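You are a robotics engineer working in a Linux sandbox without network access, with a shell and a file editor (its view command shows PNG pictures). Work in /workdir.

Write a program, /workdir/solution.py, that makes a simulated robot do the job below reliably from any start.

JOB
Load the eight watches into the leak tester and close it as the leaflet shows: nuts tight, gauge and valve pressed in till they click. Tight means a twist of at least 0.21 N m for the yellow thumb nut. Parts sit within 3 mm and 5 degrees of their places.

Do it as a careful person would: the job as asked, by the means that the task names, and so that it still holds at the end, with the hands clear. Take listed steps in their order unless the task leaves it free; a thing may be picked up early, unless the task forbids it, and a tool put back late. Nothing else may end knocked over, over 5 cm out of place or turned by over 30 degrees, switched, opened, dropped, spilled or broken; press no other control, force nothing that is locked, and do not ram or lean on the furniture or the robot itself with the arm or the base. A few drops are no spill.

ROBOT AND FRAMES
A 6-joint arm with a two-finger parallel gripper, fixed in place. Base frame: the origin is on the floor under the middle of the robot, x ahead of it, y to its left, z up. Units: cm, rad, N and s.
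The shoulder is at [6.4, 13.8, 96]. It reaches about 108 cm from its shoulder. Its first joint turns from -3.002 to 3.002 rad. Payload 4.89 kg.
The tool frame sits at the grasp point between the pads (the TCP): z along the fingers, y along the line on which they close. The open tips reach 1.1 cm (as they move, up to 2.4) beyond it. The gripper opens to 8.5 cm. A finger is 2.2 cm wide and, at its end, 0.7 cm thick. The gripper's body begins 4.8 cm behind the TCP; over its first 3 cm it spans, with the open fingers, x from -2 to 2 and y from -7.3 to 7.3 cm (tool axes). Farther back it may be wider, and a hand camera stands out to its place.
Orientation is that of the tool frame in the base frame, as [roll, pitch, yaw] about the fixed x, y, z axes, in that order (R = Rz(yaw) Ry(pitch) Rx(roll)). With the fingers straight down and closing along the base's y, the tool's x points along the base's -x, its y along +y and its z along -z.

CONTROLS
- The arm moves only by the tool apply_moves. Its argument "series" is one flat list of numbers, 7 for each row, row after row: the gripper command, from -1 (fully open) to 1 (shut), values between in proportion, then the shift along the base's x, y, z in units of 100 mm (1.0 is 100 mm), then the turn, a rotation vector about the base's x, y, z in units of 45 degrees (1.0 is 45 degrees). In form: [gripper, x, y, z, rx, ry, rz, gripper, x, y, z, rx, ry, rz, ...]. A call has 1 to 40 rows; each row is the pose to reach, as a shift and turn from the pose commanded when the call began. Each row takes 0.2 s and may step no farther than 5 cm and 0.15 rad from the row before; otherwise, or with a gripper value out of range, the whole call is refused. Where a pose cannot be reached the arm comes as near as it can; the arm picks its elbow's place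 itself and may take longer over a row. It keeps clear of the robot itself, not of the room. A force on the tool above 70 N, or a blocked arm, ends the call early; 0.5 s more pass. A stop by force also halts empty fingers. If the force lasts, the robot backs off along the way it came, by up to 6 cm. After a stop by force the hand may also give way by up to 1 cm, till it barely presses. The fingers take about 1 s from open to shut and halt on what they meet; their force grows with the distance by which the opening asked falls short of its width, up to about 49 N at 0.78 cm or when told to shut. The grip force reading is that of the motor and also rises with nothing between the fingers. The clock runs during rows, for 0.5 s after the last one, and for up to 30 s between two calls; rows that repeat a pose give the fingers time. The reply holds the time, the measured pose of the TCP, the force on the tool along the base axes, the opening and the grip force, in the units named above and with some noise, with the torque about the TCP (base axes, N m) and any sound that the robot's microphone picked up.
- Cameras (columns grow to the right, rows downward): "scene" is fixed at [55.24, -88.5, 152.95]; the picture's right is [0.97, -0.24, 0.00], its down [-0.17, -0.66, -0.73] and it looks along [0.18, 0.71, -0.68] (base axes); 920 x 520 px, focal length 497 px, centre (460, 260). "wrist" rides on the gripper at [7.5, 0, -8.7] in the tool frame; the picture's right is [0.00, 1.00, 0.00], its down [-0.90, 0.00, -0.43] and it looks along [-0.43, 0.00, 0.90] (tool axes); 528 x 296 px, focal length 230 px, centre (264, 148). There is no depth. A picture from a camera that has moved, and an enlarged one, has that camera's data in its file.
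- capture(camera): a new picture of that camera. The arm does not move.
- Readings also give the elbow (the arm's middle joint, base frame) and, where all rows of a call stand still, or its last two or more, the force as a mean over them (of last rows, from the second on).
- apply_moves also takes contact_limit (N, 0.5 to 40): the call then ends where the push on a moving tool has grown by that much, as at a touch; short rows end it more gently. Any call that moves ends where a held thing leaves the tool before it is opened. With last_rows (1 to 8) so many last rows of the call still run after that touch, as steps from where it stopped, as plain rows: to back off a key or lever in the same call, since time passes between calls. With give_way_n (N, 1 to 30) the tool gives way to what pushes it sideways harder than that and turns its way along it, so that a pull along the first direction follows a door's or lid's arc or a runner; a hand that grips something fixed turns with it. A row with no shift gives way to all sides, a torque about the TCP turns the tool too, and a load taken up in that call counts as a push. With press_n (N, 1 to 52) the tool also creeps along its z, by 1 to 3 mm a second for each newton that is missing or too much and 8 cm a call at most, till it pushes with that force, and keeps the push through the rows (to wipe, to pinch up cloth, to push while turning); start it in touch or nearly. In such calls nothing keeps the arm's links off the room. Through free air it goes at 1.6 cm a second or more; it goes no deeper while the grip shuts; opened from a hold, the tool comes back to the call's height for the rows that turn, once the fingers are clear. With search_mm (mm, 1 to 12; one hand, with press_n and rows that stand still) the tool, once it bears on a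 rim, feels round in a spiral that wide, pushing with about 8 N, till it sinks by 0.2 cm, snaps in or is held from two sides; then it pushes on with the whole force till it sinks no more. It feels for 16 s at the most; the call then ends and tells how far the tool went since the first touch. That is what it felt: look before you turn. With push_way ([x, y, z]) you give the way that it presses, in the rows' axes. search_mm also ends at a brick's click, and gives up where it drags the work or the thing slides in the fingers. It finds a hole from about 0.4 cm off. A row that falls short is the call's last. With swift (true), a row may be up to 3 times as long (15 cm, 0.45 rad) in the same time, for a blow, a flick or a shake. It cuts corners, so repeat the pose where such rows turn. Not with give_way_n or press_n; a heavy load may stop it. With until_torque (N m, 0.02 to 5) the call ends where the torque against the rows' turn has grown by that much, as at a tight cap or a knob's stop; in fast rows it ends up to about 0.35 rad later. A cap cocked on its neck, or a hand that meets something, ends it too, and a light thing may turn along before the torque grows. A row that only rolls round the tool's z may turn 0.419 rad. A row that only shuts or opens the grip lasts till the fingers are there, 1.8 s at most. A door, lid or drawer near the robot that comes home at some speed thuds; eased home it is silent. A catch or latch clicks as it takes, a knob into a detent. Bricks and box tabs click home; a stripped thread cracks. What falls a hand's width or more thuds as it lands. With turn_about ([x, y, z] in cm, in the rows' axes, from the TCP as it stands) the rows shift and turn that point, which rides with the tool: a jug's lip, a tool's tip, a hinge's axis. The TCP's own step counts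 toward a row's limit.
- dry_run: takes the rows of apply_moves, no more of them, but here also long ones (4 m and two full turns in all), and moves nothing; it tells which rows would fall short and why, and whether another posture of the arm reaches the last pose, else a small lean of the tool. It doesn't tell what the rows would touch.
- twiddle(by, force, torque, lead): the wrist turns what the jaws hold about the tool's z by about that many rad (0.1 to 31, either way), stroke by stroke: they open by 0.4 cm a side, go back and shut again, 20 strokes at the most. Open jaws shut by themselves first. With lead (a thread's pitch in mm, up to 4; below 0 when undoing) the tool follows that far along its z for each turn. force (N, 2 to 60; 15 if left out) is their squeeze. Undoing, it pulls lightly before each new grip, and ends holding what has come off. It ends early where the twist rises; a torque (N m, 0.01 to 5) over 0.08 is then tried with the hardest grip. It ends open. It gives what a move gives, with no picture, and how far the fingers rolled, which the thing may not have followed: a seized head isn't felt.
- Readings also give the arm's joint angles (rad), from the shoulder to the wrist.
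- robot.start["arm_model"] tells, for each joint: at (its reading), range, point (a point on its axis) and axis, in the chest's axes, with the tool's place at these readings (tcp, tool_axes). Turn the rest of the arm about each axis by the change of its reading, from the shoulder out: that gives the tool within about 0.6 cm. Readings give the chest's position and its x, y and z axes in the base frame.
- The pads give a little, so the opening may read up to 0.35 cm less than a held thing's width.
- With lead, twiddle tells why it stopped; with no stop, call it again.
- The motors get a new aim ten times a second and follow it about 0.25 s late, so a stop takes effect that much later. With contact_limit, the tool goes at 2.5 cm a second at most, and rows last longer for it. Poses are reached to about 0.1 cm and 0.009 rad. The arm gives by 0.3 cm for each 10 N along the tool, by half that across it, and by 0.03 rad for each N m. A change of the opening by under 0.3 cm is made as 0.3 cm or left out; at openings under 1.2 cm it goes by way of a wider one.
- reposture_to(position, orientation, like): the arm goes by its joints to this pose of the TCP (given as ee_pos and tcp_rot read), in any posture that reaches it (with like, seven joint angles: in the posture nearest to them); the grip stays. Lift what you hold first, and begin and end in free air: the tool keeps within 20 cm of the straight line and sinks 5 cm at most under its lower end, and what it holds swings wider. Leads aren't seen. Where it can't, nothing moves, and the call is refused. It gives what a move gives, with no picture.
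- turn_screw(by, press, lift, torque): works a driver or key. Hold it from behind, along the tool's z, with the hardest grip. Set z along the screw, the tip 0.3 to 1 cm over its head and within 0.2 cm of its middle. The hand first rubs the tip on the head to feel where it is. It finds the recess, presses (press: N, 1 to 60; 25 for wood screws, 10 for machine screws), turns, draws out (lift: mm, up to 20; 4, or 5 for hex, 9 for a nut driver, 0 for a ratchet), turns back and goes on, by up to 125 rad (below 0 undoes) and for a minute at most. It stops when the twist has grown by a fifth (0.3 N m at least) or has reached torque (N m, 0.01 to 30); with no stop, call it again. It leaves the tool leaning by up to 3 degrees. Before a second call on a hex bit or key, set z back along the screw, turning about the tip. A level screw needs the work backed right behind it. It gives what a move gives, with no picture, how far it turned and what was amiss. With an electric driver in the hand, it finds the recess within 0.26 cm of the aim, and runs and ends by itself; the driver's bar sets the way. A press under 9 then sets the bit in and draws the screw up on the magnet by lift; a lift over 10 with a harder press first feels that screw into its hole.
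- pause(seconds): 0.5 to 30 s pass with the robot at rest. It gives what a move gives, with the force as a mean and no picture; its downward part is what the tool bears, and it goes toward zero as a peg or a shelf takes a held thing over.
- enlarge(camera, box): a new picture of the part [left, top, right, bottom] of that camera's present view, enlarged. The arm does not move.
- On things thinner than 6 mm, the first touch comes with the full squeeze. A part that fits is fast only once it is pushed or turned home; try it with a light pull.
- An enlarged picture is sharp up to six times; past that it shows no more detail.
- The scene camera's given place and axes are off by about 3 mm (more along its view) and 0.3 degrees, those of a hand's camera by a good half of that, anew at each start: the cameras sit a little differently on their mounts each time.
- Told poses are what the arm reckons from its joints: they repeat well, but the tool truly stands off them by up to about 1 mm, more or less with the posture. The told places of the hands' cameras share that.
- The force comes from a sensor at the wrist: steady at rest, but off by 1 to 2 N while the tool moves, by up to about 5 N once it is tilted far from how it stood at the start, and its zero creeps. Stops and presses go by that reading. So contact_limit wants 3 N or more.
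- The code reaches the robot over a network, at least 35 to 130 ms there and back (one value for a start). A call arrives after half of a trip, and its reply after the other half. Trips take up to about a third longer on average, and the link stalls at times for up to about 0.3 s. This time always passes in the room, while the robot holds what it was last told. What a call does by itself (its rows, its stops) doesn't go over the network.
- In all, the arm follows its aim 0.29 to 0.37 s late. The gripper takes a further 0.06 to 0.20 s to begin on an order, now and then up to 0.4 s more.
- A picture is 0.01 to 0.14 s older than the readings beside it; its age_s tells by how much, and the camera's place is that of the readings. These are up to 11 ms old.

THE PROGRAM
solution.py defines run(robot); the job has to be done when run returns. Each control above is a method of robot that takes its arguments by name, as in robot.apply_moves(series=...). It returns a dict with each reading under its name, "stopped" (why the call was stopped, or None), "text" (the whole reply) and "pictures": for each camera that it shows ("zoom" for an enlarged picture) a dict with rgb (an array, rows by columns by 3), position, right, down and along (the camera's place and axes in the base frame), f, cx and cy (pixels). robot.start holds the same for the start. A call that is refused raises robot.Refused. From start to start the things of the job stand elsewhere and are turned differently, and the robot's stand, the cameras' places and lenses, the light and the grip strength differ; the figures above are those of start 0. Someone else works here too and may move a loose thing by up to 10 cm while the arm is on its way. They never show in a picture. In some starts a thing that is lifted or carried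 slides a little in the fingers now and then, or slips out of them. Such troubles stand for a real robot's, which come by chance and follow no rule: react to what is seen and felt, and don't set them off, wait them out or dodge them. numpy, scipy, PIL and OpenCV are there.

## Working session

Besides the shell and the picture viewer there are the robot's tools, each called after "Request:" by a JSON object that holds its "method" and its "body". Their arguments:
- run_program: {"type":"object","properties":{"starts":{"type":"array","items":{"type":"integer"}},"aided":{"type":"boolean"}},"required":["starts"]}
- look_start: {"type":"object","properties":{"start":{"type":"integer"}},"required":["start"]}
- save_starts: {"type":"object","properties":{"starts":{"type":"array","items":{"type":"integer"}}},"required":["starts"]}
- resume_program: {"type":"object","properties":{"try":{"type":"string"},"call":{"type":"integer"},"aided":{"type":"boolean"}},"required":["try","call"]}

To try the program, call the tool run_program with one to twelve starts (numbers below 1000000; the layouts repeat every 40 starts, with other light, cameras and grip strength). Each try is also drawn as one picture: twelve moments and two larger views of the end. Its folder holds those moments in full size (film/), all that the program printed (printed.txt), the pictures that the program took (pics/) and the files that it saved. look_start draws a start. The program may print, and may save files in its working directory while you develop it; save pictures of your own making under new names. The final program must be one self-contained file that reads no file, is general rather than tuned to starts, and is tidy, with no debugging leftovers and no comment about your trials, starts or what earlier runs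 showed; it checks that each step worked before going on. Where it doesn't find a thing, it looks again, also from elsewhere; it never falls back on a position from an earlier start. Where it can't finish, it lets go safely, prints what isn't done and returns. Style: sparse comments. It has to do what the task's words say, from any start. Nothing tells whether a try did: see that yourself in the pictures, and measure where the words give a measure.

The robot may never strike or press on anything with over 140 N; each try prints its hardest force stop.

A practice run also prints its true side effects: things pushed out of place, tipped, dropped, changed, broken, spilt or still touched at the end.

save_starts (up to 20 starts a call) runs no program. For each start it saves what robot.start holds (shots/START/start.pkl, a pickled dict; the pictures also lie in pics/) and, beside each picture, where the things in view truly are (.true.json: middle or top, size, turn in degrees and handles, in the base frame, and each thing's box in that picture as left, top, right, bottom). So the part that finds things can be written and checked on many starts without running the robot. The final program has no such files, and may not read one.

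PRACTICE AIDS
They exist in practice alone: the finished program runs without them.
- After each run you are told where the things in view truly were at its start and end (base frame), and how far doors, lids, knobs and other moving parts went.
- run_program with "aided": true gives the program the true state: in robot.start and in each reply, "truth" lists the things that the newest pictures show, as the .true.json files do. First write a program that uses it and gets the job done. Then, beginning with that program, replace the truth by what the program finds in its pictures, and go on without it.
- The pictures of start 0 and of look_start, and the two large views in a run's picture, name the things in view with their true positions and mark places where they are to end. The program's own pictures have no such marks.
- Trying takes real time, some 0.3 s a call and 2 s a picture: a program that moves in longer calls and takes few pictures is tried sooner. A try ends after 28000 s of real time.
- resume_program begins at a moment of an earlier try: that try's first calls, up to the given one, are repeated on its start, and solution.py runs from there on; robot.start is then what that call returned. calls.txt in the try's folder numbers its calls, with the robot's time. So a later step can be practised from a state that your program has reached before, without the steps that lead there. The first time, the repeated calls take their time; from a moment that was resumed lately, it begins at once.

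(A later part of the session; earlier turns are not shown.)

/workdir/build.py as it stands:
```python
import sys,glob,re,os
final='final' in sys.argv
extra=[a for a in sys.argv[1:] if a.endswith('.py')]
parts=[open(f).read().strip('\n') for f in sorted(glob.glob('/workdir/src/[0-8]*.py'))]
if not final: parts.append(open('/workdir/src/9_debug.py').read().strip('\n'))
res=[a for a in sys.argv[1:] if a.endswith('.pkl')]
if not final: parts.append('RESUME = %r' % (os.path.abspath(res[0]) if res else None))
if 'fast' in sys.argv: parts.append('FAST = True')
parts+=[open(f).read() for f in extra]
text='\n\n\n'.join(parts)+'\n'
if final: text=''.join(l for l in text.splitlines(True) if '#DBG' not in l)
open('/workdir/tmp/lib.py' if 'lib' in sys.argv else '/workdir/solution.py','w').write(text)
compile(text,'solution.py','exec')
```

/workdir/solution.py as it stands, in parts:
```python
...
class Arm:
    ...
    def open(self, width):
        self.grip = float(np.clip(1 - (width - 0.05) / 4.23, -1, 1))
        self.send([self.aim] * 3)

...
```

View /workdir/tmp/a.png

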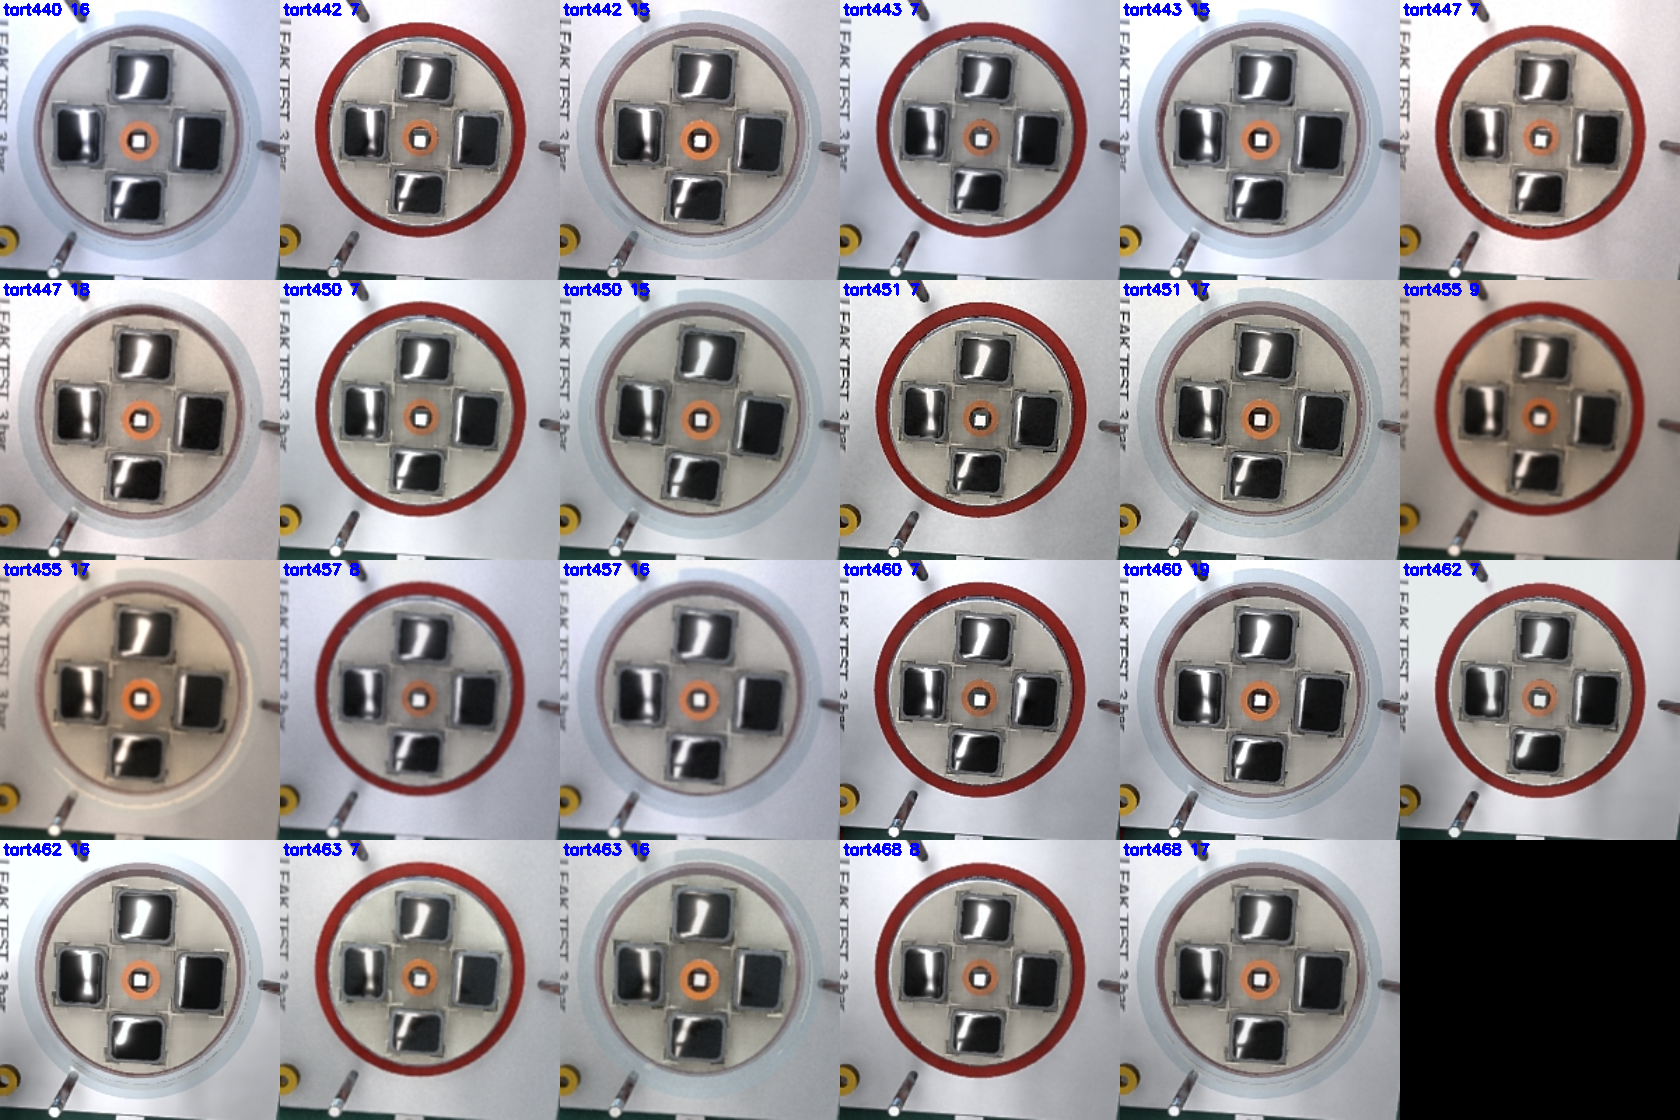

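Request:
{"method": "run_program", "body": {"starts": [481,484,485,488,489,492,493,496,499,501,504,509]}}

```text
start 481: the program ran to its end; ended at 1721 s after 652 calls; force stops 0; side effects: none; picture: runs/054_start481/film.png
truly, at the start (base frame, cm): red sealing ring middle [91.2, 28.4, 75.5], turned 10.0 degrees; clear pressure barrel middle [98.4, 8.4, 77.5], turned -96.0 degrees; blue pressure lid middle [94.8, -52.0, 75.7], turned -83.0 degrees; carousel disc middle [70.6, 28.4, 74.8], turned 8.0 degrees; orange spacer middle [82.6, 4.5, 74.6], turned -83.0 degrees; sealed grey watch middle [72.7, -29.8, 74.5], turned -94.0 degrees; sealed grey watch middle [68.3, -39.1, 74.5], turned -115.0 degrees; sealed grey watch middle [65.0, -56.8, 74.5], turned 76.0 degrees; sealed grey watch middle [66.5, -47.5, 74.5], turned 91.0 degrees; carousel disc middle [71.2, 9.0, 74.8], turned 158.0 degrees; orange spacer middle [68.8, -6.4, 74.6], turned 84.0 degrees; sealed grey watch middle [77.2, -57.1, 74.5], turned 155.0 degrees; sealed grey watch middle [74.4, -36.6, 74.5], turned -88.0 degrees; sealed grey watch middle [75.9, -68.8, 74.5], turned -70.0 degrees; sealed grey watch middle [77.4, -49.9, 74.5], turned -71.0 degrees; yellow thumb nut middle [75.8, -42.9, 74.9], turned -61.0 degrees
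truly, at the end (base frame, cm): red sealing ring middle [86.0, -13.4, 75.8], turned -9.0 degrees; clear pressure barrel middle [86.0, -13.5, 79.6], turned -141.0 degrees; blue pressure lid middle [87.6, -13.5, 84.3], turned -90.0 degrees; carousel disc middle [86.1, -13.5, 77.6], turned 0.0 degrees; sealed grey watch middle [82.2, -13.5, 77.7], turned -180.0 degrees; carousel disc middle [86.0, -13.5, 80.4], turned 180.0 degrees; yellow thumb nut middle [81.4, -5.5, 84.8], turned 7.0 degrees; yellow thumb nut middle [81.4, -21.5, 84.8], turned -125.0 degrees; yellow thumb nut middle [95.2, -13.5, 84.8], turned -20.0 degrees; pressure gauge middle [86.1, -13.5, 86.9], turned -114.0 degrees; red relief valve middle [76.3, -22.0, 78.0], turned 152.0 degrees; fitting holder middle [67.5, -19.5, 74.9], turned -90.0 degrees; leaflet middle [121.5, -13.5, 87.3], turned -90.0 degrees
A disc slipped out of the fingers.
A nut slipped out of the fingers.

start 484: the program ran to its end; ended at 1763 s after 628 calls; force stops 0; side effects: none; picture: runs/054_start484/film.png
truly, at the start (base frame, cm): red sealing ring middle [84.6, 39.5, 75.5], turned 24.0 degrees; clear pressure barrel middle [78.6, 19.5, 77.5], turned -1.0 degrees; blue pressure lid middle [82.8, -26.3, 75.7], turned -106.0 degrees; carousel disc middle [63.5, 40.4, 74.8], turned -92.0 degrees; orange spacer middle [61.8, 4.6, 74.6], turned -45.0 degrees; sealed grey watch middle [58.4, -39.4, 74.5], turned 113.0 degrees; sealed grey watch middle [70.8, -45.9, 74.5], turned 83.0 degrees; sealed grey watch middle [58.0, -29.9, 74.5], turned -96.0 degrees; sealed grey watch middle [67.5, -55.9, 74.5], turned 75.0 degrees; carousel disc middle [60.4, 17.9, 74.8], turned -132.0 degrees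; orange spacer middle [55.2, 3.2, 74.6], turned -28.0 degrees; sealed grey watch middle [66.3, -19.0, 74.5], turned -104.0 degrees; sealed grey watch middle [87.1, -45.3, 74.5], turned -144.0 degrees; sealed grey watch middle [67.1, -30.2, 74.5], turned -86.0 degrees; sealed grey watch middle [67.4, -36.1, 74.5], turned -117.0 degrees; yellow thumb nut middle [57.4, -49.0, 74.9], turned -167.0 degrees
truly, at the end (base frame, cm): red sealing ring middle [76.0, -3.4, 75.8], turned -9.0 degrees; clear pressure barrel middle [76.0, -3.5, 79.6], turned -22.0 degrees; blue pressure lid middle [77.5, -3.5, 84.3], turned -90.0 degrees; carousel disc middle [76.0, -3.5, 77.6], turned -89.0 degrees; carousel disc middle [76.0, -3.5, 80.4], turned -178.0 degrees; yellow thumb nut middle [85.2, -3.5, 84.8], turned -125.0 degrees; yellow thumb nut middle [71.4, -11.5, 84.8], turned -61.0 degrees; yellow thumb nut middle [71.4, 4.5, 84.8], turned -173.0 degrees; pressure gauge middle [76.0, -3.5, 86.9], turned -38.0 degrees; red relief valve middle [66.2, -12.1, 77.9], turned -121.0 degrees; fitting holder middle [57.5, -9.5, 74.9], turned -90.0 degrees; leaflet middle [108.1, 0.0, 87.3], turned -87.0 degrees
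A disc slipped out of the fingers.
A watch slipped out of the fingers.

start 485: the program ran to its end; ended at 1552 s after 566 calls; force stops 0; side effects: none; picture: runs/054_start485/film.png
truly, at the start (base frame, cm): red sealing ring middle [87.1, 31.7, 75.5], turned 7.0 degrees; clear pressure barrel middle [91.3, 7.6, 77.5], turned 112.0 degrees; blue pressure lid middle [90.4, -36.6, 75.7], turned -14.0 degrees; carousel disc middle [67.4, 25.0, 74.8], turned -108.0 degrees; orange spacer middle [62.5, 10.4, 74.6], turned -21.0 degrees; sealed grey watch middle [63.3, -28.1, 74.5], turned -81.0 degrees; sealed grey watch middle [63.4, -35.4, 74.5], turned -113.0 degrees; sealed grey watch middle [62.4, -43.8, 74.5], turned -115.0 degrees; sealed grey watch middle [63.5, -53.1, 74.5], turned -80.0 degrees; carousel disc middle [73.1, 7.9, 74.8], turned 88.0 degrees; orange spacer middle [60.4, 5.7, 74.6], turned 175.0 degrees; sealed grey watch middle [71.5, -35.2, 74.5], turned 71.0 degrees; sealed grey watch middle [62.7, -9.6, 74.5], turned -37.0 degrees; sealed grey watch middle [70.1, -42.1, 74.5], turned -68.0 degrees; sealed grey watch middle [71.6, -53.3, 74.5], turned -61.0 degrees; yellow thumb nut middle [89.0, -53.6, 74.9], turned 52.0 degrees
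truly, at the end (base frame, cm): red sealing ring middle [81.0, -13.4, 75.8], turned -24.0 degrees; clear pressure barrel middle [81.0, -13.5, 79.6], turned 97.0 degrees; blue pressure lid middle [80.2, -12.1, 84.3], turned 30.0 degrees; carousel disc middle [81.0, -13.5, 80.4], turned -91.0 degrees; carousel disc middle [81.1, -13.5, 77.6], turned 90.0 degrees; yellow thumb nut middle [76.4, -21.5, 84.8], turned 73.0 degrees; yellow thumb nut middle [90.2, -13.5, 84.8], turned -61.0 degrees; yellow thumb nut middle [76.4, -5.5, 84.8], turned 152.0 degrees; pressure gauge middle [81.0, -13.5, 86.9], turned 118.0 degrees; red relief valve middle [71.2, -22.0, 77.9], turned 123.0 degrees; fitting holder middle [62.5, -19.5, 74.9], turned -90.0 degrees; leaflet middle [115.4, -17.0, 87.3], turned -91.0 degrees

start 488: the program ran to its end; ended at 1543 s after 564 calls; force stops 0; side effects: none; picture: runs/054_start488/film.png
truly, at the start (base frame, cm): red sealing ring middle [89.5, 31.3, 75.5], turned -6.0 degrees; clear pressure barrel middle [89.4, 7.1, 77.5], turned 55.0 degrees; blue pressure lid middle [86.6, -40.9, 75.7], turned 69.0 degrees; carousel disc middle [68.5, 32.5, 74.8], turned -100.0 degrees; orange spacer middle [62.8, -9.9, 74.6], turned 170.0 degrees; sealed grey watch middle [62.0, -35.0, 74.5], turned -67.0 degrees; sealed grey watch middle [65.8, -43.3, 74.5], turned -27.0 degrees; sealed grey watch middle [59.6, -43.6, 74.5], turned -171.0 degrees; sealed grey watch middle [61.1, -51.6, 74.5], turned -87.0 degrees; carousel disc middle [66.3, 11.3, 74.8], turned -58.0 degrees; orange spacer middle [63.7, -5.2, 74.6], turned 66.0 degrees; sealed grey watch middle [69.2, -34.3, 74.5], turned -93.0 degrees; sealed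 grey watch middle [66.8, -55.3, 74.5], turned -11.0 degrees; sealed grey watch middle [86.9, -60.1, 74.5], turned 37.0 degrees; sealed grey watch middle [69.3, -49.3, 74.5], turned -97.0 degrees; yellow thumb nut middle [61.2, -57.6, 74.9], turned 6.0 degrees
truly, at the end (base frame, cm): red sealing ring middle [81.0, -13.5, 75.8], turned -36.0 degrees; clear pressure barrel middle [81.0, -13.5, 79.6], turned 38.0 degrees; blue pressure lid middle [80.2, -12.2, 84.3], turned 30.0 degrees; carousel disc middle [81.0, -13.5, 77.6], turned -90.0 degrees; sealed grey watch middle [81.0, -17.4, 77.7], turned -91.0 degrees; sealed grey watch middle [77.2, -13.6, 80.5], turned -180.0 degrees; carousel disc middle [81.0, -13.6, 80.4], turned -90.0 degrees; sealed grey watch middle [77.1, -13.5, 77.7], turned -180.0 degrees; yellow thumb nut middle [76.4, -5.5, 84.8], turned -32.0 degrees; yellow thumb nut middle [76.4, -21.5, 84.8], turned 31.0 degrees; yellow thumb nut middle [90.2, -13.5, 84.8], turned -60.0 degrees; pressure gauge middle [81.0, -13.5, 86.9], turned -180.0 degrees; red relief valve middle [71.2, -22.0, 77.9], turned -126.0 degrees; fitting holder middle [62.5, -19.5, 74.9], turned -90.0 degrees; leaflet middle [113.8, -15.7, 87.3], turned -91.0 degrees

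start 489: the program ran to its end; ended at 1643 s after 631 calls; force stops 0; side effects: none; picture: runs/054_start489/film.png
truly, at the start (base frame, cm): red sealing ring middle [86.9, 23.3, 75.5], turned 17.0 degrees; clear pressure barrel middle [85.5, 4.2, 77.5], turned 87.0 degrees; blue pressure lid middle [86.0, -40.1, 75.7], turned 166.0 degrees; carousel disc middle [66.7, 22.4, 74.8], turned -36.0 degrees; orange spacer middle [67.1, -11.8, 74.6], turned -64.0 degrees; sealed grey watch middle [65.5, -33.8, 74.5], turned -107.0 degrees; sealed grey watch middle [62.5, -40.8, 74.5], turned -132.0 degrees; sealed grey watch middle [79.7, -56.1, 74.5], turned -105.0 degrees; sealed grey watch middle [87.3, -57.9, 74.5], turned -177.0 degrees; carousel disc middle [68.3, 2.0, 74.8], turned -91.0 degrees; orange spacer middle [60.6, -14.0, 74.6], turned 36.0 degrees; sealed grey watch middle [67.4, -20.7, 74.5], turned 1.0 degrees; sealed grey watch middle [69.7, -44.0, 74.5], turned -73.0 degrees; sealed grey watch middle [64.6, -72.8, 74.5], turned -121.0 degrees; sealed grey watch middle [69.6, -59.8, 74.5], turned -73.0 degrees; yellow thumb nut middle [61.5, -58.5, 74.9], turned 91.0 degrees
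truly, at the end (base frame, cm): red sealing ring middle [81.0, -18.4, 75.8], turned -24.0 degrees; clear pressure barrel middle [81.0, -18.5, 79.6], turned 73.0 degrees; blue pressure lid middle [80.3, -19.9, 84.3], turned 150.0 degrees; carousel disc middle [81.0, -18.5, 77.6], turned 0.0 degrees; sealed grey watch middle [81.1, -22.3, 77.7], turned -90.0 degrees; sealed grey watch middle [81.0, -22.4, 80.5], turned -90.0 degrees; carousel disc middle [81.0, -18.6, 80.4], turned -90.0 degrees; yellow thumb nut middle [76.4, -10.5, 84.8], turned 122.0 degrees; yellow thumb nut middle [76.4, -26.5, 84.8], turned -83.0 degrees; yellow thumb nut middle [90.2, -18.5, 84.8], turned 131.0 degrees; pressure gauge middle [81.1, -18.5, 86.9], turned -91.0 degrees; red relief valve middle [71.2, -27.0, 77.9], turned 157.0 degrees; fitting holder middle [62.5, -24.5, 74.9], turned -90.0 degrees; leaflet middle [115.6, -17.0, 87.3], turned -90.0 degrees

start 492: the program ran to its end; ended at 1530 s after 528 calls; force stops 0; side effects: none; picture: runs/054_start492/film.png
truly, at the start (base frame, cm): red sealing ring middle [88.7, 38.4, 75.5], turned -1.0 degrees; clear pressure barrel middle [91.2, 18.6, 77.5], turned -73.0 degrees; blue pressure lid middle [88.5, -33.8, 75.7], turned 19.0 degrees; carousel disc middle [65.1, 48.7, 74.8], turned 77.0 degrees; orange spacer middle [65.5, 30.8, 74.6], turned -30.0 degrees; sealed grey watch middle [61.9, -20.3, 74.5], turned -98.0 degrees; sealed grey watch middle [60.7, -27.8, 74.5], turned -109.0 degrees; sealed grey watch middle [61.5, -35.9, 74.5], turned -102.0 degrees; sealed grey watch middle [64.4, -46.3, 74.5], turned 130.0 degrees; carousel disc middle [72.0, 19.8, 74.8], turned -180.0 degrees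; orange spacer middle [61.3, 2.2, 74.6], turned -53.0 degrees; sealed grey watch middle [69.2, -18.5, 74.5], turned -94.0 degrees; sealed grey watch middle [70.1, -25.5, 74.5], turned -81.0 degrees; sealed grey watch middle [68.3, -34.1, 74.5], turned -84.0 degrees; sealed grey watch middle [72.0, -41.3, 74.5], turned -120.0 degrees; yellow thumb nut middle [67.0, -60.3, 74.9], turned 172.0 degrees
truly, at the end (base frame, cm): red sealing ring middle [81.0, -3.4, 75.8], turned -46.0 degrees; clear pressure barrel middle [81.0, -3.5, 79.6], turned -96.0 degrees; blue pressure lid middle [80.3, -2.2, 84.3], turned 30.0 degrees; carousel disc middle [81.0, -3.5, 80.4], turned 88.0 degrees; carousel disc middle [81.0, -3.6, 77.6], turned -180.0 degrees; sealed grey watch middle [77.1, -3.5, 77.8], turned 180.0 degrees; yellow thumb nut middle [76.4, 4.5, 84.8], turned -122.0 degrees; yellow thumb nut middle [90.2, -3.5, 84.8], turned -180.0 degrees; yellow thumb nut middle [76.4, -11.5, 84.8], turned 142.0 degrees; pressure gauge middle [81.1, -3.6, 86.9], turned -77.0 degrees; red relief valve middle [71.2, -12.0, 77.9], turned -130.0 degrees; fitting holder middle [62.5, -9.5, 74.9], turned -90.0 degrees; leaflet middle [112.8, 0.3, 87.3], turned -92.0 degrees

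start 493: the program ran to its end; ended at 1468 s after 528 calls; force stops 0; side effects: none; picture: runs/054_start493/film.png
truly, at the start (base frame, cm): red sealing ring middle [78.5, 27.0, 75.5], turned 1.0 degrees; clear pressure barrel middle [78.5, 3.7, 77.5], turned 0.0 degrees; blue pressure lid middle [87.4, -47.8, 75.7], turned -178.0 degrees; carousel disc middle [60.7, 24.8, 74.8], turned -100.0 degrees; orange spacer middle [57.1, -7.9, 74.6], turned 125.0 degrees; sealed grey watch middle [57.7, -37.4, 74.5], turned -15.0 degrees; sealed grey watch middle [78.4, -68.2, 74.5], turned -21.0 degrees; sealed grey watch middle [56.5, -43.4, 74.5], turned -178.0 degrees; sealed grey watch middle [61.9, -63.2, 74.5], turned -16.0 degrees; carousel disc middle [60.5, 5.9, 74.8], turned -55.0 degrees; orange spacer middle [57.9, -14.8, 74.6], turned 119.0 degrees; sealed grey watch middle [71.9, -44.9, 74.5], turned 73.0 degrees; sealed grey watch middle [64.0, -42.7, 74.5], turned -82.0 degrees; sealed grey watch middle [68.5, -31.9, 74.5], turned 78.0 degrees; sealed grey watch middle [68.8, -56.3, 74.5], turned -120.0 degrees; yellow thumb nut middle [56.1, -61.3, 74.9], turned 96.0 degrees
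truly, at the end (base frame, cm): red sealing ring middle [76.0, -18.5, 75.8], turned -35.0 degrees; clear pressure barrel middle [76.0, -18.5, 79.6], turned -17.0 degrees; blue pressure lid middle [75.2, -19.9, 84.3], turned 150.0 degrees; carousel disc middle [76.0, -18.5, 77.6], turned -90.0 degrees; carousel disc middle [76.1, -18.5, 80.4], turned -90.0 degrees; yellow thumb nut middle [71.4, -26.5, 84.8], turned 95.0 degrees; yellow thumb nut middle [71.4, -10.5, 84.8], turned -51.0 degrees; yellow thumb nut middle [85.2, -18.5, 84.8], turned -136.0 degrees; pressure gauge middle [76.0, -18.5, 86.9], turned 159.0 degrees; red relief valve middle [66.2, -27.0, 77.9], turned -75.0 degrees; fitting holder middle [57.5, -24.5, 74.9], turned -90.0 degrees; leaflet middle [102.4, -7.1, 87.3], turned -80.0 degrees

start 496: the program ran to its end; ended at 1575 s after 555 calls; force stops 0; side effects: none; picture: runs/054_start496/film.png
truly, at the start (base frame, cm): red sealing ring middle [87.7, 37.1, 75.5], turned -1.0 degrees; clear pressure barrel middle [83.6, 17.4, 77.5], turned -113.0 degrees; blue pressure lid middle [82.9, -30.7, 75.7], turned -56.0 degrees; carousel disc middle [63.6, 39.3, 74.8], turned -73.0 degrees; orange spacer middle [62.7, -10.1, 74.6], turned -1.0 degrees; sealed grey watch middle [55.7, -18.9, 74.5], turned -82.0 degrees; sealed grey watch middle [54.9, -26.8, 74.5], turned 154.0 degrees; sealed grey watch middle [55.4, -38.3, 74.5], turned 57.0 degrees; sealed grey watch middle [71.4, -54.0, 74.5], turned 26.0 degrees; carousel disc middle [61.5, 18.3, 74.8], turned -100.0 degrees; orange spacer middle [55.3, 2.1, 74.6], turned 171.0 degrees; sealed grey watch middle [62.2, -20.1, 74.5], turned -93.0 degrees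; sealed grey watch middle [54.1, -47.3, 74.5], turned -80.0 degrees; sealed grey watch middle [65.7, -33.9, 74.5], turned -68.0 degrees; sealed grey watch middle [65.9, -43.8, 74.5], turned -102.0 degrees; yellow thumb nut middle [77.6, -47.7, 74.9], turned -167.0 degrees
truly, at the end (base frame, cm): red sealing ring middle [76.0, -3.4, 75.8], turned -18.0 degrees; clear pressure barrel middle [76.0, -3.5, 79.6], turned -132.0 degrees; blue pressure lid middle [77.5, -3.4, 84.3], turned -90.0 degrees; carousel disc middle [76.0, -3.5, 77.6], turned -90.0 degrees; sealed grey watch middle [76.1, -7.4, 80.5], turned -89.0 degrees; sealed grey watch middle [72.1, -3.4, 77.7], turned -180.0 degrees; sealed grey watch middle [72.2, -3.6, 80.5], turned -179.0 degrees; carousel disc middle [76.0, -3.5, 80.4], turned -89.0 degrees; sealed grey watch middle [76.1, -7.4, 77.7], turned -90.0 degrees; yellow thumb nut middle [85.2, -3.5, 84.8], turned -123.0 degrees; yellow thumb nut middle [71.4, 4.5, 84.8], turned -128.0 degrees; yellow thumb nut middle [71.4, -11.5, 84.8], turned -11.0 degrees; pressure gauge middle [75.9, -3.4, 86.9], turned 156.0 degrees; red relief valve middle [66.2, -12.0, 77.9], turned 166.0 degrees; fitting holder middle [57.5, -9.5, 74.9], turned -90.0 degrees; leaflet middle [110.6, -3.6, 87.3], turned -90.0 degrees

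start 499: the program ran to its end; ended at 1395 s after 485 calls; force stops 0; side effects: none; picture: runs/054_start499/film.png
truly, at the start (base frame, cm): red sealing ring middle [89.1, -17.3, 75.5], turned -55.0 degrees; clear pressure barrel middle [75.0, -39.4, 77.5], turned 63.0 degrees; blue pressure lid middle [41.8, -70.6, 75.7], turned 104.0 degrees; carousel disc middle [72.6, -6.5, 74.8], turned -120.0 degrees; orange spacer middle [43.6, -27.0, 74.6], turned -73.0 degrees; sealed grey watch middle [22.2, -52.8, 74.5], turned -130.0 degrees; sealed grey watch middle [26.7, -58.7, 74.5], turned -48.0 degrees; sealed grey watch middle [19.0, -72.7, 74.5], turned 158.0 degrees; sealed grey watch middle [1.8, -67.3, 74.5], turned 118.0 degrees; carousel disc middle [60.8, -20.0, 74.8], turned -158.0 degrees; orange spacer middle [47.0, -23.5, 74.6], turned -120.0 degrees; sealed grey watch middle [33.0, -46.7, 74.5], turned -138.0 degrees; sealed grey watch middle [15.8, -65.8, 74.5], turned -131.0 degrees; sealed grey watch middle [32.1, -55.4, 74.5], turned 111.0 degrees; sealed grey watch middle [20.1, -61.3, 74.5], turned -156.0 degrees; yellow thumb nut middle [7.6, -71.7, 74.9], turned 8.0 degrees
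truly, at the end (base frame, cm): red sealing ring middle [54.9, -45.6, 75.8], turned -84.0 degrees; clear pressure barrel middle [54.8, -45.6, 79.6], turned 27.0 degrees; blue pressure lid middle [53.3, -46.0, 84.3], turned 105.0 degrees; carousel disc middle [54.8, -45.6, 77.6], turned -134.0 degrees; sealed grey watch middle [57.5, -42.9, 77.7], turned 45.0 degrees; carousel disc middle [54.8, -45.7, 80.4], turned -136.0 degrees; yellow thumb nut middle [57.2, -36.7, 84.8], turned 22.0 degrees; yellow thumb nut middle [61.3, -52.1, 84.8], turned -134.0 degrees; yellow thumb nut middle [45.9, -48.0, 84.8], turned 109.0 degrees; pressure gauge middle [54.8, -45.6, 86.9], turned -11.0 degrees; red relief valve middle [41.9, -44.7, 77.9], turned 123.0 degrees; fitting holder middle [37.5, -36.8, 74.9], turned -135.0 degrees; leaflet middle [76.1, -70.7, 87.3], turned -135.0 degrees

start 501: the program ran to its end; ended at 1787 s after 677 calls; force stops 0; side effects: none; picture: runs/054_start501/film.png
truly, at the start (base frame, cm): red sealing ring middle [78.6, 34.4, 75.5], turned 34.0 degrees; clear pressure barrel middle [75.9, 11.6, 77.5], turned -168.0 degrees; blue pressure lid middle [77.6, -30.6, 75.7], turned 66.0 degrees; carousel disc middle [57.2, 42.0, 74.8], turned -121.0 degrees; orange spacer middle [49.9, -1.3, 74.6], turned -67.0 degrees; sealed grey watch middle [50.9, -23.4, 74.5], turned -173.0 degrees; sealed grey watch middle [57.8, -37.6, 74.5], turned 16.0 degrees; sealed grey watch middle [77.6, -57.5, 74.5], turned -136.0 degrees; sealed grey watch middle [50.5, -47.3, 74.5], turned -117.0 degrees; carousel disc middle [58.4, 24.1, 74.8], turned 92.0 degrees; orange spacer middle [61.7, 5.6, 74.6], turned -105.0 degrees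; sealed grey watch middle [50.9, -31.8, 74.5], turned -50.0 degrees; sealed grey watch middle [59.7, -29.6, 74.5], turned -93.0 degrees; sealed grey watch middle [56.3, -52.2, 74.5], turned 180.0 degrees; sealed grey watch middle [60.3, -44.3, 74.5], turned -94.0 degrees; yellow thumb nut middle [52.0, -60.2, 74.9], turned -90.0 degrees
truly, at the end (base frame, cm): red sealing ring middle [71.0, -8.4, 75.8], turned 9.0 degrees; clear pressure barrel middle [71.0, -8.4, 79.6], turned -176.0 degrees; blue pressure lid middle [70.3, -7.1, 84.3], turned 30.0 degrees; carousel disc middle [71.1, -8.5, 77.6], turned 180.0 degrees; carousel disc middle [71.1, -8.5, 80.4], turned 90.0 degrees; sealed grey watch middle [67.2, -8.4, 77.7], turned 180.0 degrees; yellow thumb nut middle [80.2, -8.5, 84.8], turned -58.0 degrees; yellow thumb nut middle [66.4, -0.5, 84.8], turned -74.0 degrees; yellow thumb nut middle [66.4, -16.5, 84.8], turned -10.0 degrees; pressure gauge middle [71.1, -8.5, 86.9], turned 139.0 degrees; red relief valve middle [61.2, -17.0, 77.9], turned 159.0 degrees; fitting holder middle [51.6, -14.2, 74.9], turned -97.0 degrees; leaflet middle [102.7, -5.4, 87.3], turned -90.0 degrees
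A ring slipped out of the fingers.
A nut slipped out of the fingers.
A nut slipped out of the fingers.

start 504: the program ran to its end; ended at 1520 s after 543 calls; force stops 0; side effects: none; picture: runs/054_start504/film.png
truly, at the start (base frame, cm): red sealing ring middle [88.8, -23.2, 75.5], turned -35.0 degrees; clear pressure barrel middle [75.1, -43.4, 77.5], turned 30.0 degrees; blue pressure lid middle [41.4, -77.1, 75.7], turned -177.0 degrees; carousel disc middle [72.5, -12.3, 74.8], turned -161.0 degrees; orange spacer middle [48.3, -40.1, 74.6], turned 57.0 degrees; sealed grey watch middle [25.8, -56.0, 74.5], turned -42.0 degrees; sealed grey watch middle [15.6, -65.2, 74.5], turned -116.0 degrees; sealed grey watch middle [20.3, -59.1, 74.5], turned -153.0 degrees; sealed grey watch middle [5.9, -80.3, 74.5], turned -50.0 degrees; carousel disc middle [60.9, -26.7, 74.8], turned -26.0 degrees; orange spacer middle [50.3, -35.8, 74.6], turned 139.0 degrees; sealed grey watch middle [29.8, -51.2, 74.5], turned -127.0 degrees; sealed grey watch middle [30.3, -60.8, 74.5], turned -137.0 degrees; sealed grey watch middle [26.1, -64.7, 74.5], turned -150.0 degrees; sealed grey watch middle [17.6, -72.3, 74.5], turned -157.0 degrees; yellow thumb nut middle [14.2, -85.6, 74.9], turned 116.0 degrees
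truly, at the end (base frame, cm): red sealing ring middle [54.9, -52.6, 75.8], turned -65.0 degrees; clear pressure barrel middle [54.9, -52.6, 79.6], turned 15.0 degrees; blue pressure lid middle [56.0, -53.8, 84.3], turned -135.0 degrees; carousel disc middle [54.9, -52.7, 77.6], turned 135.0 degrees; sealed grey watch middle [52.1, -49.9, 80.5], turned 135.0 degrees; carousel disc middle [54.8, -52.7, 80.4], turned -45.0 degrees; sealed grey watch middle [57.6, -50.0, 80.5], turned 45.0 degrees; sealed grey watch middle [52.1, -49.9, 77.7], turned 135.0 degrees; sealed grey watch middle [57.7, -49.9, 77.7], turned 45.0 degrees; yellow thumb nut middle [57.2, -43.8, 84.8], turned 124.0 degrees; yellow thumb nut middle [61.3, -59.2, 84.8], turned -143.0 degrees; yellow thumb nut middle [45.9, -55.0, 84.8], turned -16.0 degrees; pressure gauge middle [54.9, -52.7, 86.9], turned -75.0 degrees; red relief valve middle [41.9, -51.8, 77.9], turned 120.0 degrees; fitting holder middle [37.5, -43.8, 74.9], turned -135.0 degrees; leaflet middle [78.6, -77.7, 87.3], turned -135.0 degrees

start 509: the program ran to its end; ended at 1533 s after 545 calls; force stops 0; side effects: none; picture: runs/054_start509/film.png
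truly, at the start (base frame, cm): red sealing ring middle [78.4, 34.2, 75.5], turned 21.0 degrees; clear pressure barrel middle [82.8, 13.3, 77.5], turned 10.0 degrees; blue pressure lid middle [84.3, -42.7, 75.7], turned -26.0 degrees; carousel disc middle [57.8, 34.5, 74.8], turned 72.0 degrees; orange spacer middle [71.5, -25.2, 74.6], turned 111.0 degrees; sealed grey watch middle [64.4, -52.6, 74.5], turned 132.0 degrees; sealed grey watch middle [56.7, -28.7, 74.5], turned -59.0 degrees; sealed grey watch middle [62.5, -60.3, 74.5], turned -16.0 degrees; sealed grey watch middle [55.7, -43.3, 74.5], turned -137.0 degrees; carousel disc middle [62.0, 13.1, 74.8], turned 114.0 degrees; orange spacer middle [57.7, -5.5, 74.6], turned -77.0 degrees; sealed grey watch middle [65.2, -25.6, 74.5], turned -101.0 degrees; sealed grey watch middle [66.2, -32.6, 74.5], turned -85.0 degrees; sealed grey watch middle [64.5, -38.8, 74.5], turned -103.0 degrees; sealed grey watch middle [66.2, -44.7, 74.5], turned -85.0 degrees; yellow thumb nut middle [57.1, -51.6, 74.9], turned -72.0 degrees
truly, at the end (base frame, cm): red sealing ring middle [76.0, -8.4, 75.8], turned -9.0 degrees; clear pressure barrel middle [76.1, -8.5, 79.6], turned -5.0 degrees; blue pressure lid middle [75.2, -7.1, 84.3], turned 30.0 degrees; carousel disc middle [76.1, -8.5, 80.4], turned 91.0 degrees; carousel disc middle [76.1, -8.4, 77.6], turned 90.0 degrees; yellow thumb nut middle [71.4, -0.5, 84.8], turned -23.0 degrees; yellow thumb nut middle [71.4, -16.5, 84.8], turned 14.0 degrees; yellow thumb nut middle [85.2, -8.5, 84.8], turned -74.0 degrees; pressure gauge middle [76.0, -8.5, 86.9], turned 122.0 degrees; red relief valve middle [66.2, -17.0, 77.9], turned 173.0 degrees; fitting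 holder middle [57.5, -14.5, 74.9], turned -90.0 degrees; leaflet middle [110.9, 0.3, 87.3], turned -89.0 degrees
A nut slipped out of the fingers.
```

```bash
cd /workdir; for d in runs/054_*; do echo "$d: $(grep -oE "^(BARRED|DOUBT|STUCK|SETBACK|SLIPPED|FELT|DRAG|SEARCH [a-z]+|not as planned)|RELAY" $d/log.txt | sort | uniq -c | tr -s ' \n' ' ')"; done; grep -E "block|^plan (nut|valve|gauge)|SLIPPED|BARRED|DRAG" runs/054_start501/log.txt | cut -c1-150
```

```text
runs/054_start481:  4 RELAY 1 SEARCH disc 2 SEARCH nut 1 SEARCH valve 2 SLIPPED 
runs/054_start484:  2 DOUBT 2 RELAY 1 SEARCH disc 1 SEARCH watch 2 SLIPPED 1 STUCK 
runs/054_start485:  4 RELAY 2 not as planned 
runs/054_start488:  4 RELAY 
runs/054_start489:  1 DOUBT 5 RELAY 1 SEARCH barrel 1 SEARCH valve 1 not as planned 
runs/054_start492:  1 DOUBT 1 RELAY 
runs/054_start493:  2 RELAY 1 SEARCH gauge 
runs/054_start496:  2 DOUBT 2 RELAY 1 SEARCH gauge 
runs/054_start499: 
runs/054_start501:  6 RELAY 4 SEARCH nut 1 SEARCH ring 1 SEARCH valve 3 SLIPPED 
runs/054_start504:  1 DOUBT 1 RELAY 
runs/054_start509:  1 DOUBT 1 RELAY 1 SEARCH nut 1 SLIPPED 
   block[51.60 -14.17 74.01 y-7.2 t0.0] s1.00 c1.00 n84 r1.24 
SLIPPED ring [78.59 34.49 81.99 y-1.9 t0.3] 76.4 0.0 31.7 
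plan nut[52.01 -60.19 74.01 y12.7 t0.0] s1.00 c1.00 n100 final tool [52.01 -60.19 76.93 y115.6 t180.0] cost 0.41 0.8 goal [80.20 -8.48 84.67 y51.5 t0.
plan nut[62.51 -57.53 74.02 y0.8 t0.1] s0.98 c1.00 n105 final tool [62.50 -57.53 76.94 y129.4 t179.9] cost 0.41 0.8 goal [66.40 -0.52 84.67 y25.8 t0.0
plan nut[71.37 -57.31 74.02 y8.4 t0.0] s0.98 c1.00 n105 final tool [71.37 -57.31 76.94 y137.0 t180.0] cost 0.41 0.8 goal [66.41 -16.45 84.67 y25.8 t0.
SLIPPED nut [69.52 -42.59 79.29 y14.4 t0.3] 1005.5 2.61 0.0 
plan nut[66.53 -43.52 75.92 y41.9 t179.9] s0.98 c1.00 n97 RELAY tool [66.06 -43.06 76.76 y134.9 t145.6] cost 1.59 0.8 goal [65.76 -44.91 75.50 y-15.1 
plan nut[65.95 -44.84 75.41 y-16.1 t90.0] s0.85 c1.00 n317 RELAY tool [66.57 -42.67 77.09 y73.9 t145.6] cost 2.12 0.8 goal [70.00 -40.00 74.01 y-6.5 t
plan nut[70.00 -40.00 74.01 y-6.5 t0.0] s0.00 c0.00 n0 final tool [70.00 -40.00 76.92 y147.8 t180.0] cost 0.41 0.8 goal [66.41 -16.45 84.67 y0.0 t0.0]
SLIPPED nut [67.22 -22.05 86.14 y-1.6 t0.2] 1122.1 2.54 0.1 heard: thud
plan nut[63.58 -24.61 75.91 y15.8 t179.6] s0.94 c1.00 n94 RELAY tool [64.30 -25.21 76.61 y140.4 t134.2] cost 1.63 0.8 goal [65.28 -27.40 75.51 y50.4 t
plan nut[65.31 -27.42 75.41 y50.3 t89.9] s0.85 c1.00 n342 RELAY tool [67.26 -29.04 76.95 y140.3 t134.2] cost 2.11 0.8 goal [70.00 -32.00 74.01 y64.1 t
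plan nut[70.00 -32.00 74.01 y64.1 t0.0] s0.00 c0.00 n0 final tool [70.00 -32.00 76.92 y141.2 t180.0] cost 0.40 0.8 goal [66.41 -16.45 84.67 y77.2 t0.0
plan valve[59.78 -24.49 74.59 y73.6 t82.4] s0.71 c1.00 n114 RELAY tool [60.16 -23.11 76.55 y74.4 t180.0] cost 0.58 0.8 goal [60.47 -29.83 74.68 y103.5
plan valve[60.43 -29.84 74.61 y103.5 t83.5] s0.65 c1.00 n125 final tool [59.49 -25.90 76.60 y-76.6 t134.2] cost 1.92 0.8 goal [61.21 -16.99 76.01 y-15
plan gauge[54.99 -11.34 74.32 y-5.7 t47.3] s0.76 c1.00 n140 final tool [57.30 -11.57 77.57 y174.4 t162.8] cost 1.28 0.8 goal [71.00 -8.48 85.11 y-15.0
```

```bash
cd /workdir && python3 build.py final && python3 tools/lint.py; wc -l solution.py; grep -nE "DBG|log\(|keep\(|pickle|open\(\"|truth|FAST|RESUME|traceback" solution.py; grep -nE "^\s*#" solution.py; python3 -c "import ast;ast.parse(open('solution.py').read())"; awk 'length>120' solution.py | wc -l; cp solution.py tmp/final_v14.py
```

```text
unused top ['run']
2320 lines; docstrings 74 comments 8 longest 120 over120 0 triple blank 0
2320 solution.py
839:    image = view.mask(colour) if colour else np.log(view.rgb[..., 0] + 15)
398:# The height at which a small part is widest.
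699:# Tilt, height of the stem's tip, and the distance from there to the bulk, of parts on their side.
827:# Colour, height, and the radii between which the colour is present and absent.
1259:# Width between the pads, height of the fingertips over the foot, distance from the axis, number of headings.
1264:# The tilts at which a part may be set down, best first. From the small ones it tips upright.
1893:# The turns that a disc's play on the post allows.
1895:# The push that the pads can pass on without sliding.
1897:# The height at which a part has arrived when it touches, if not nearly none.
0
```

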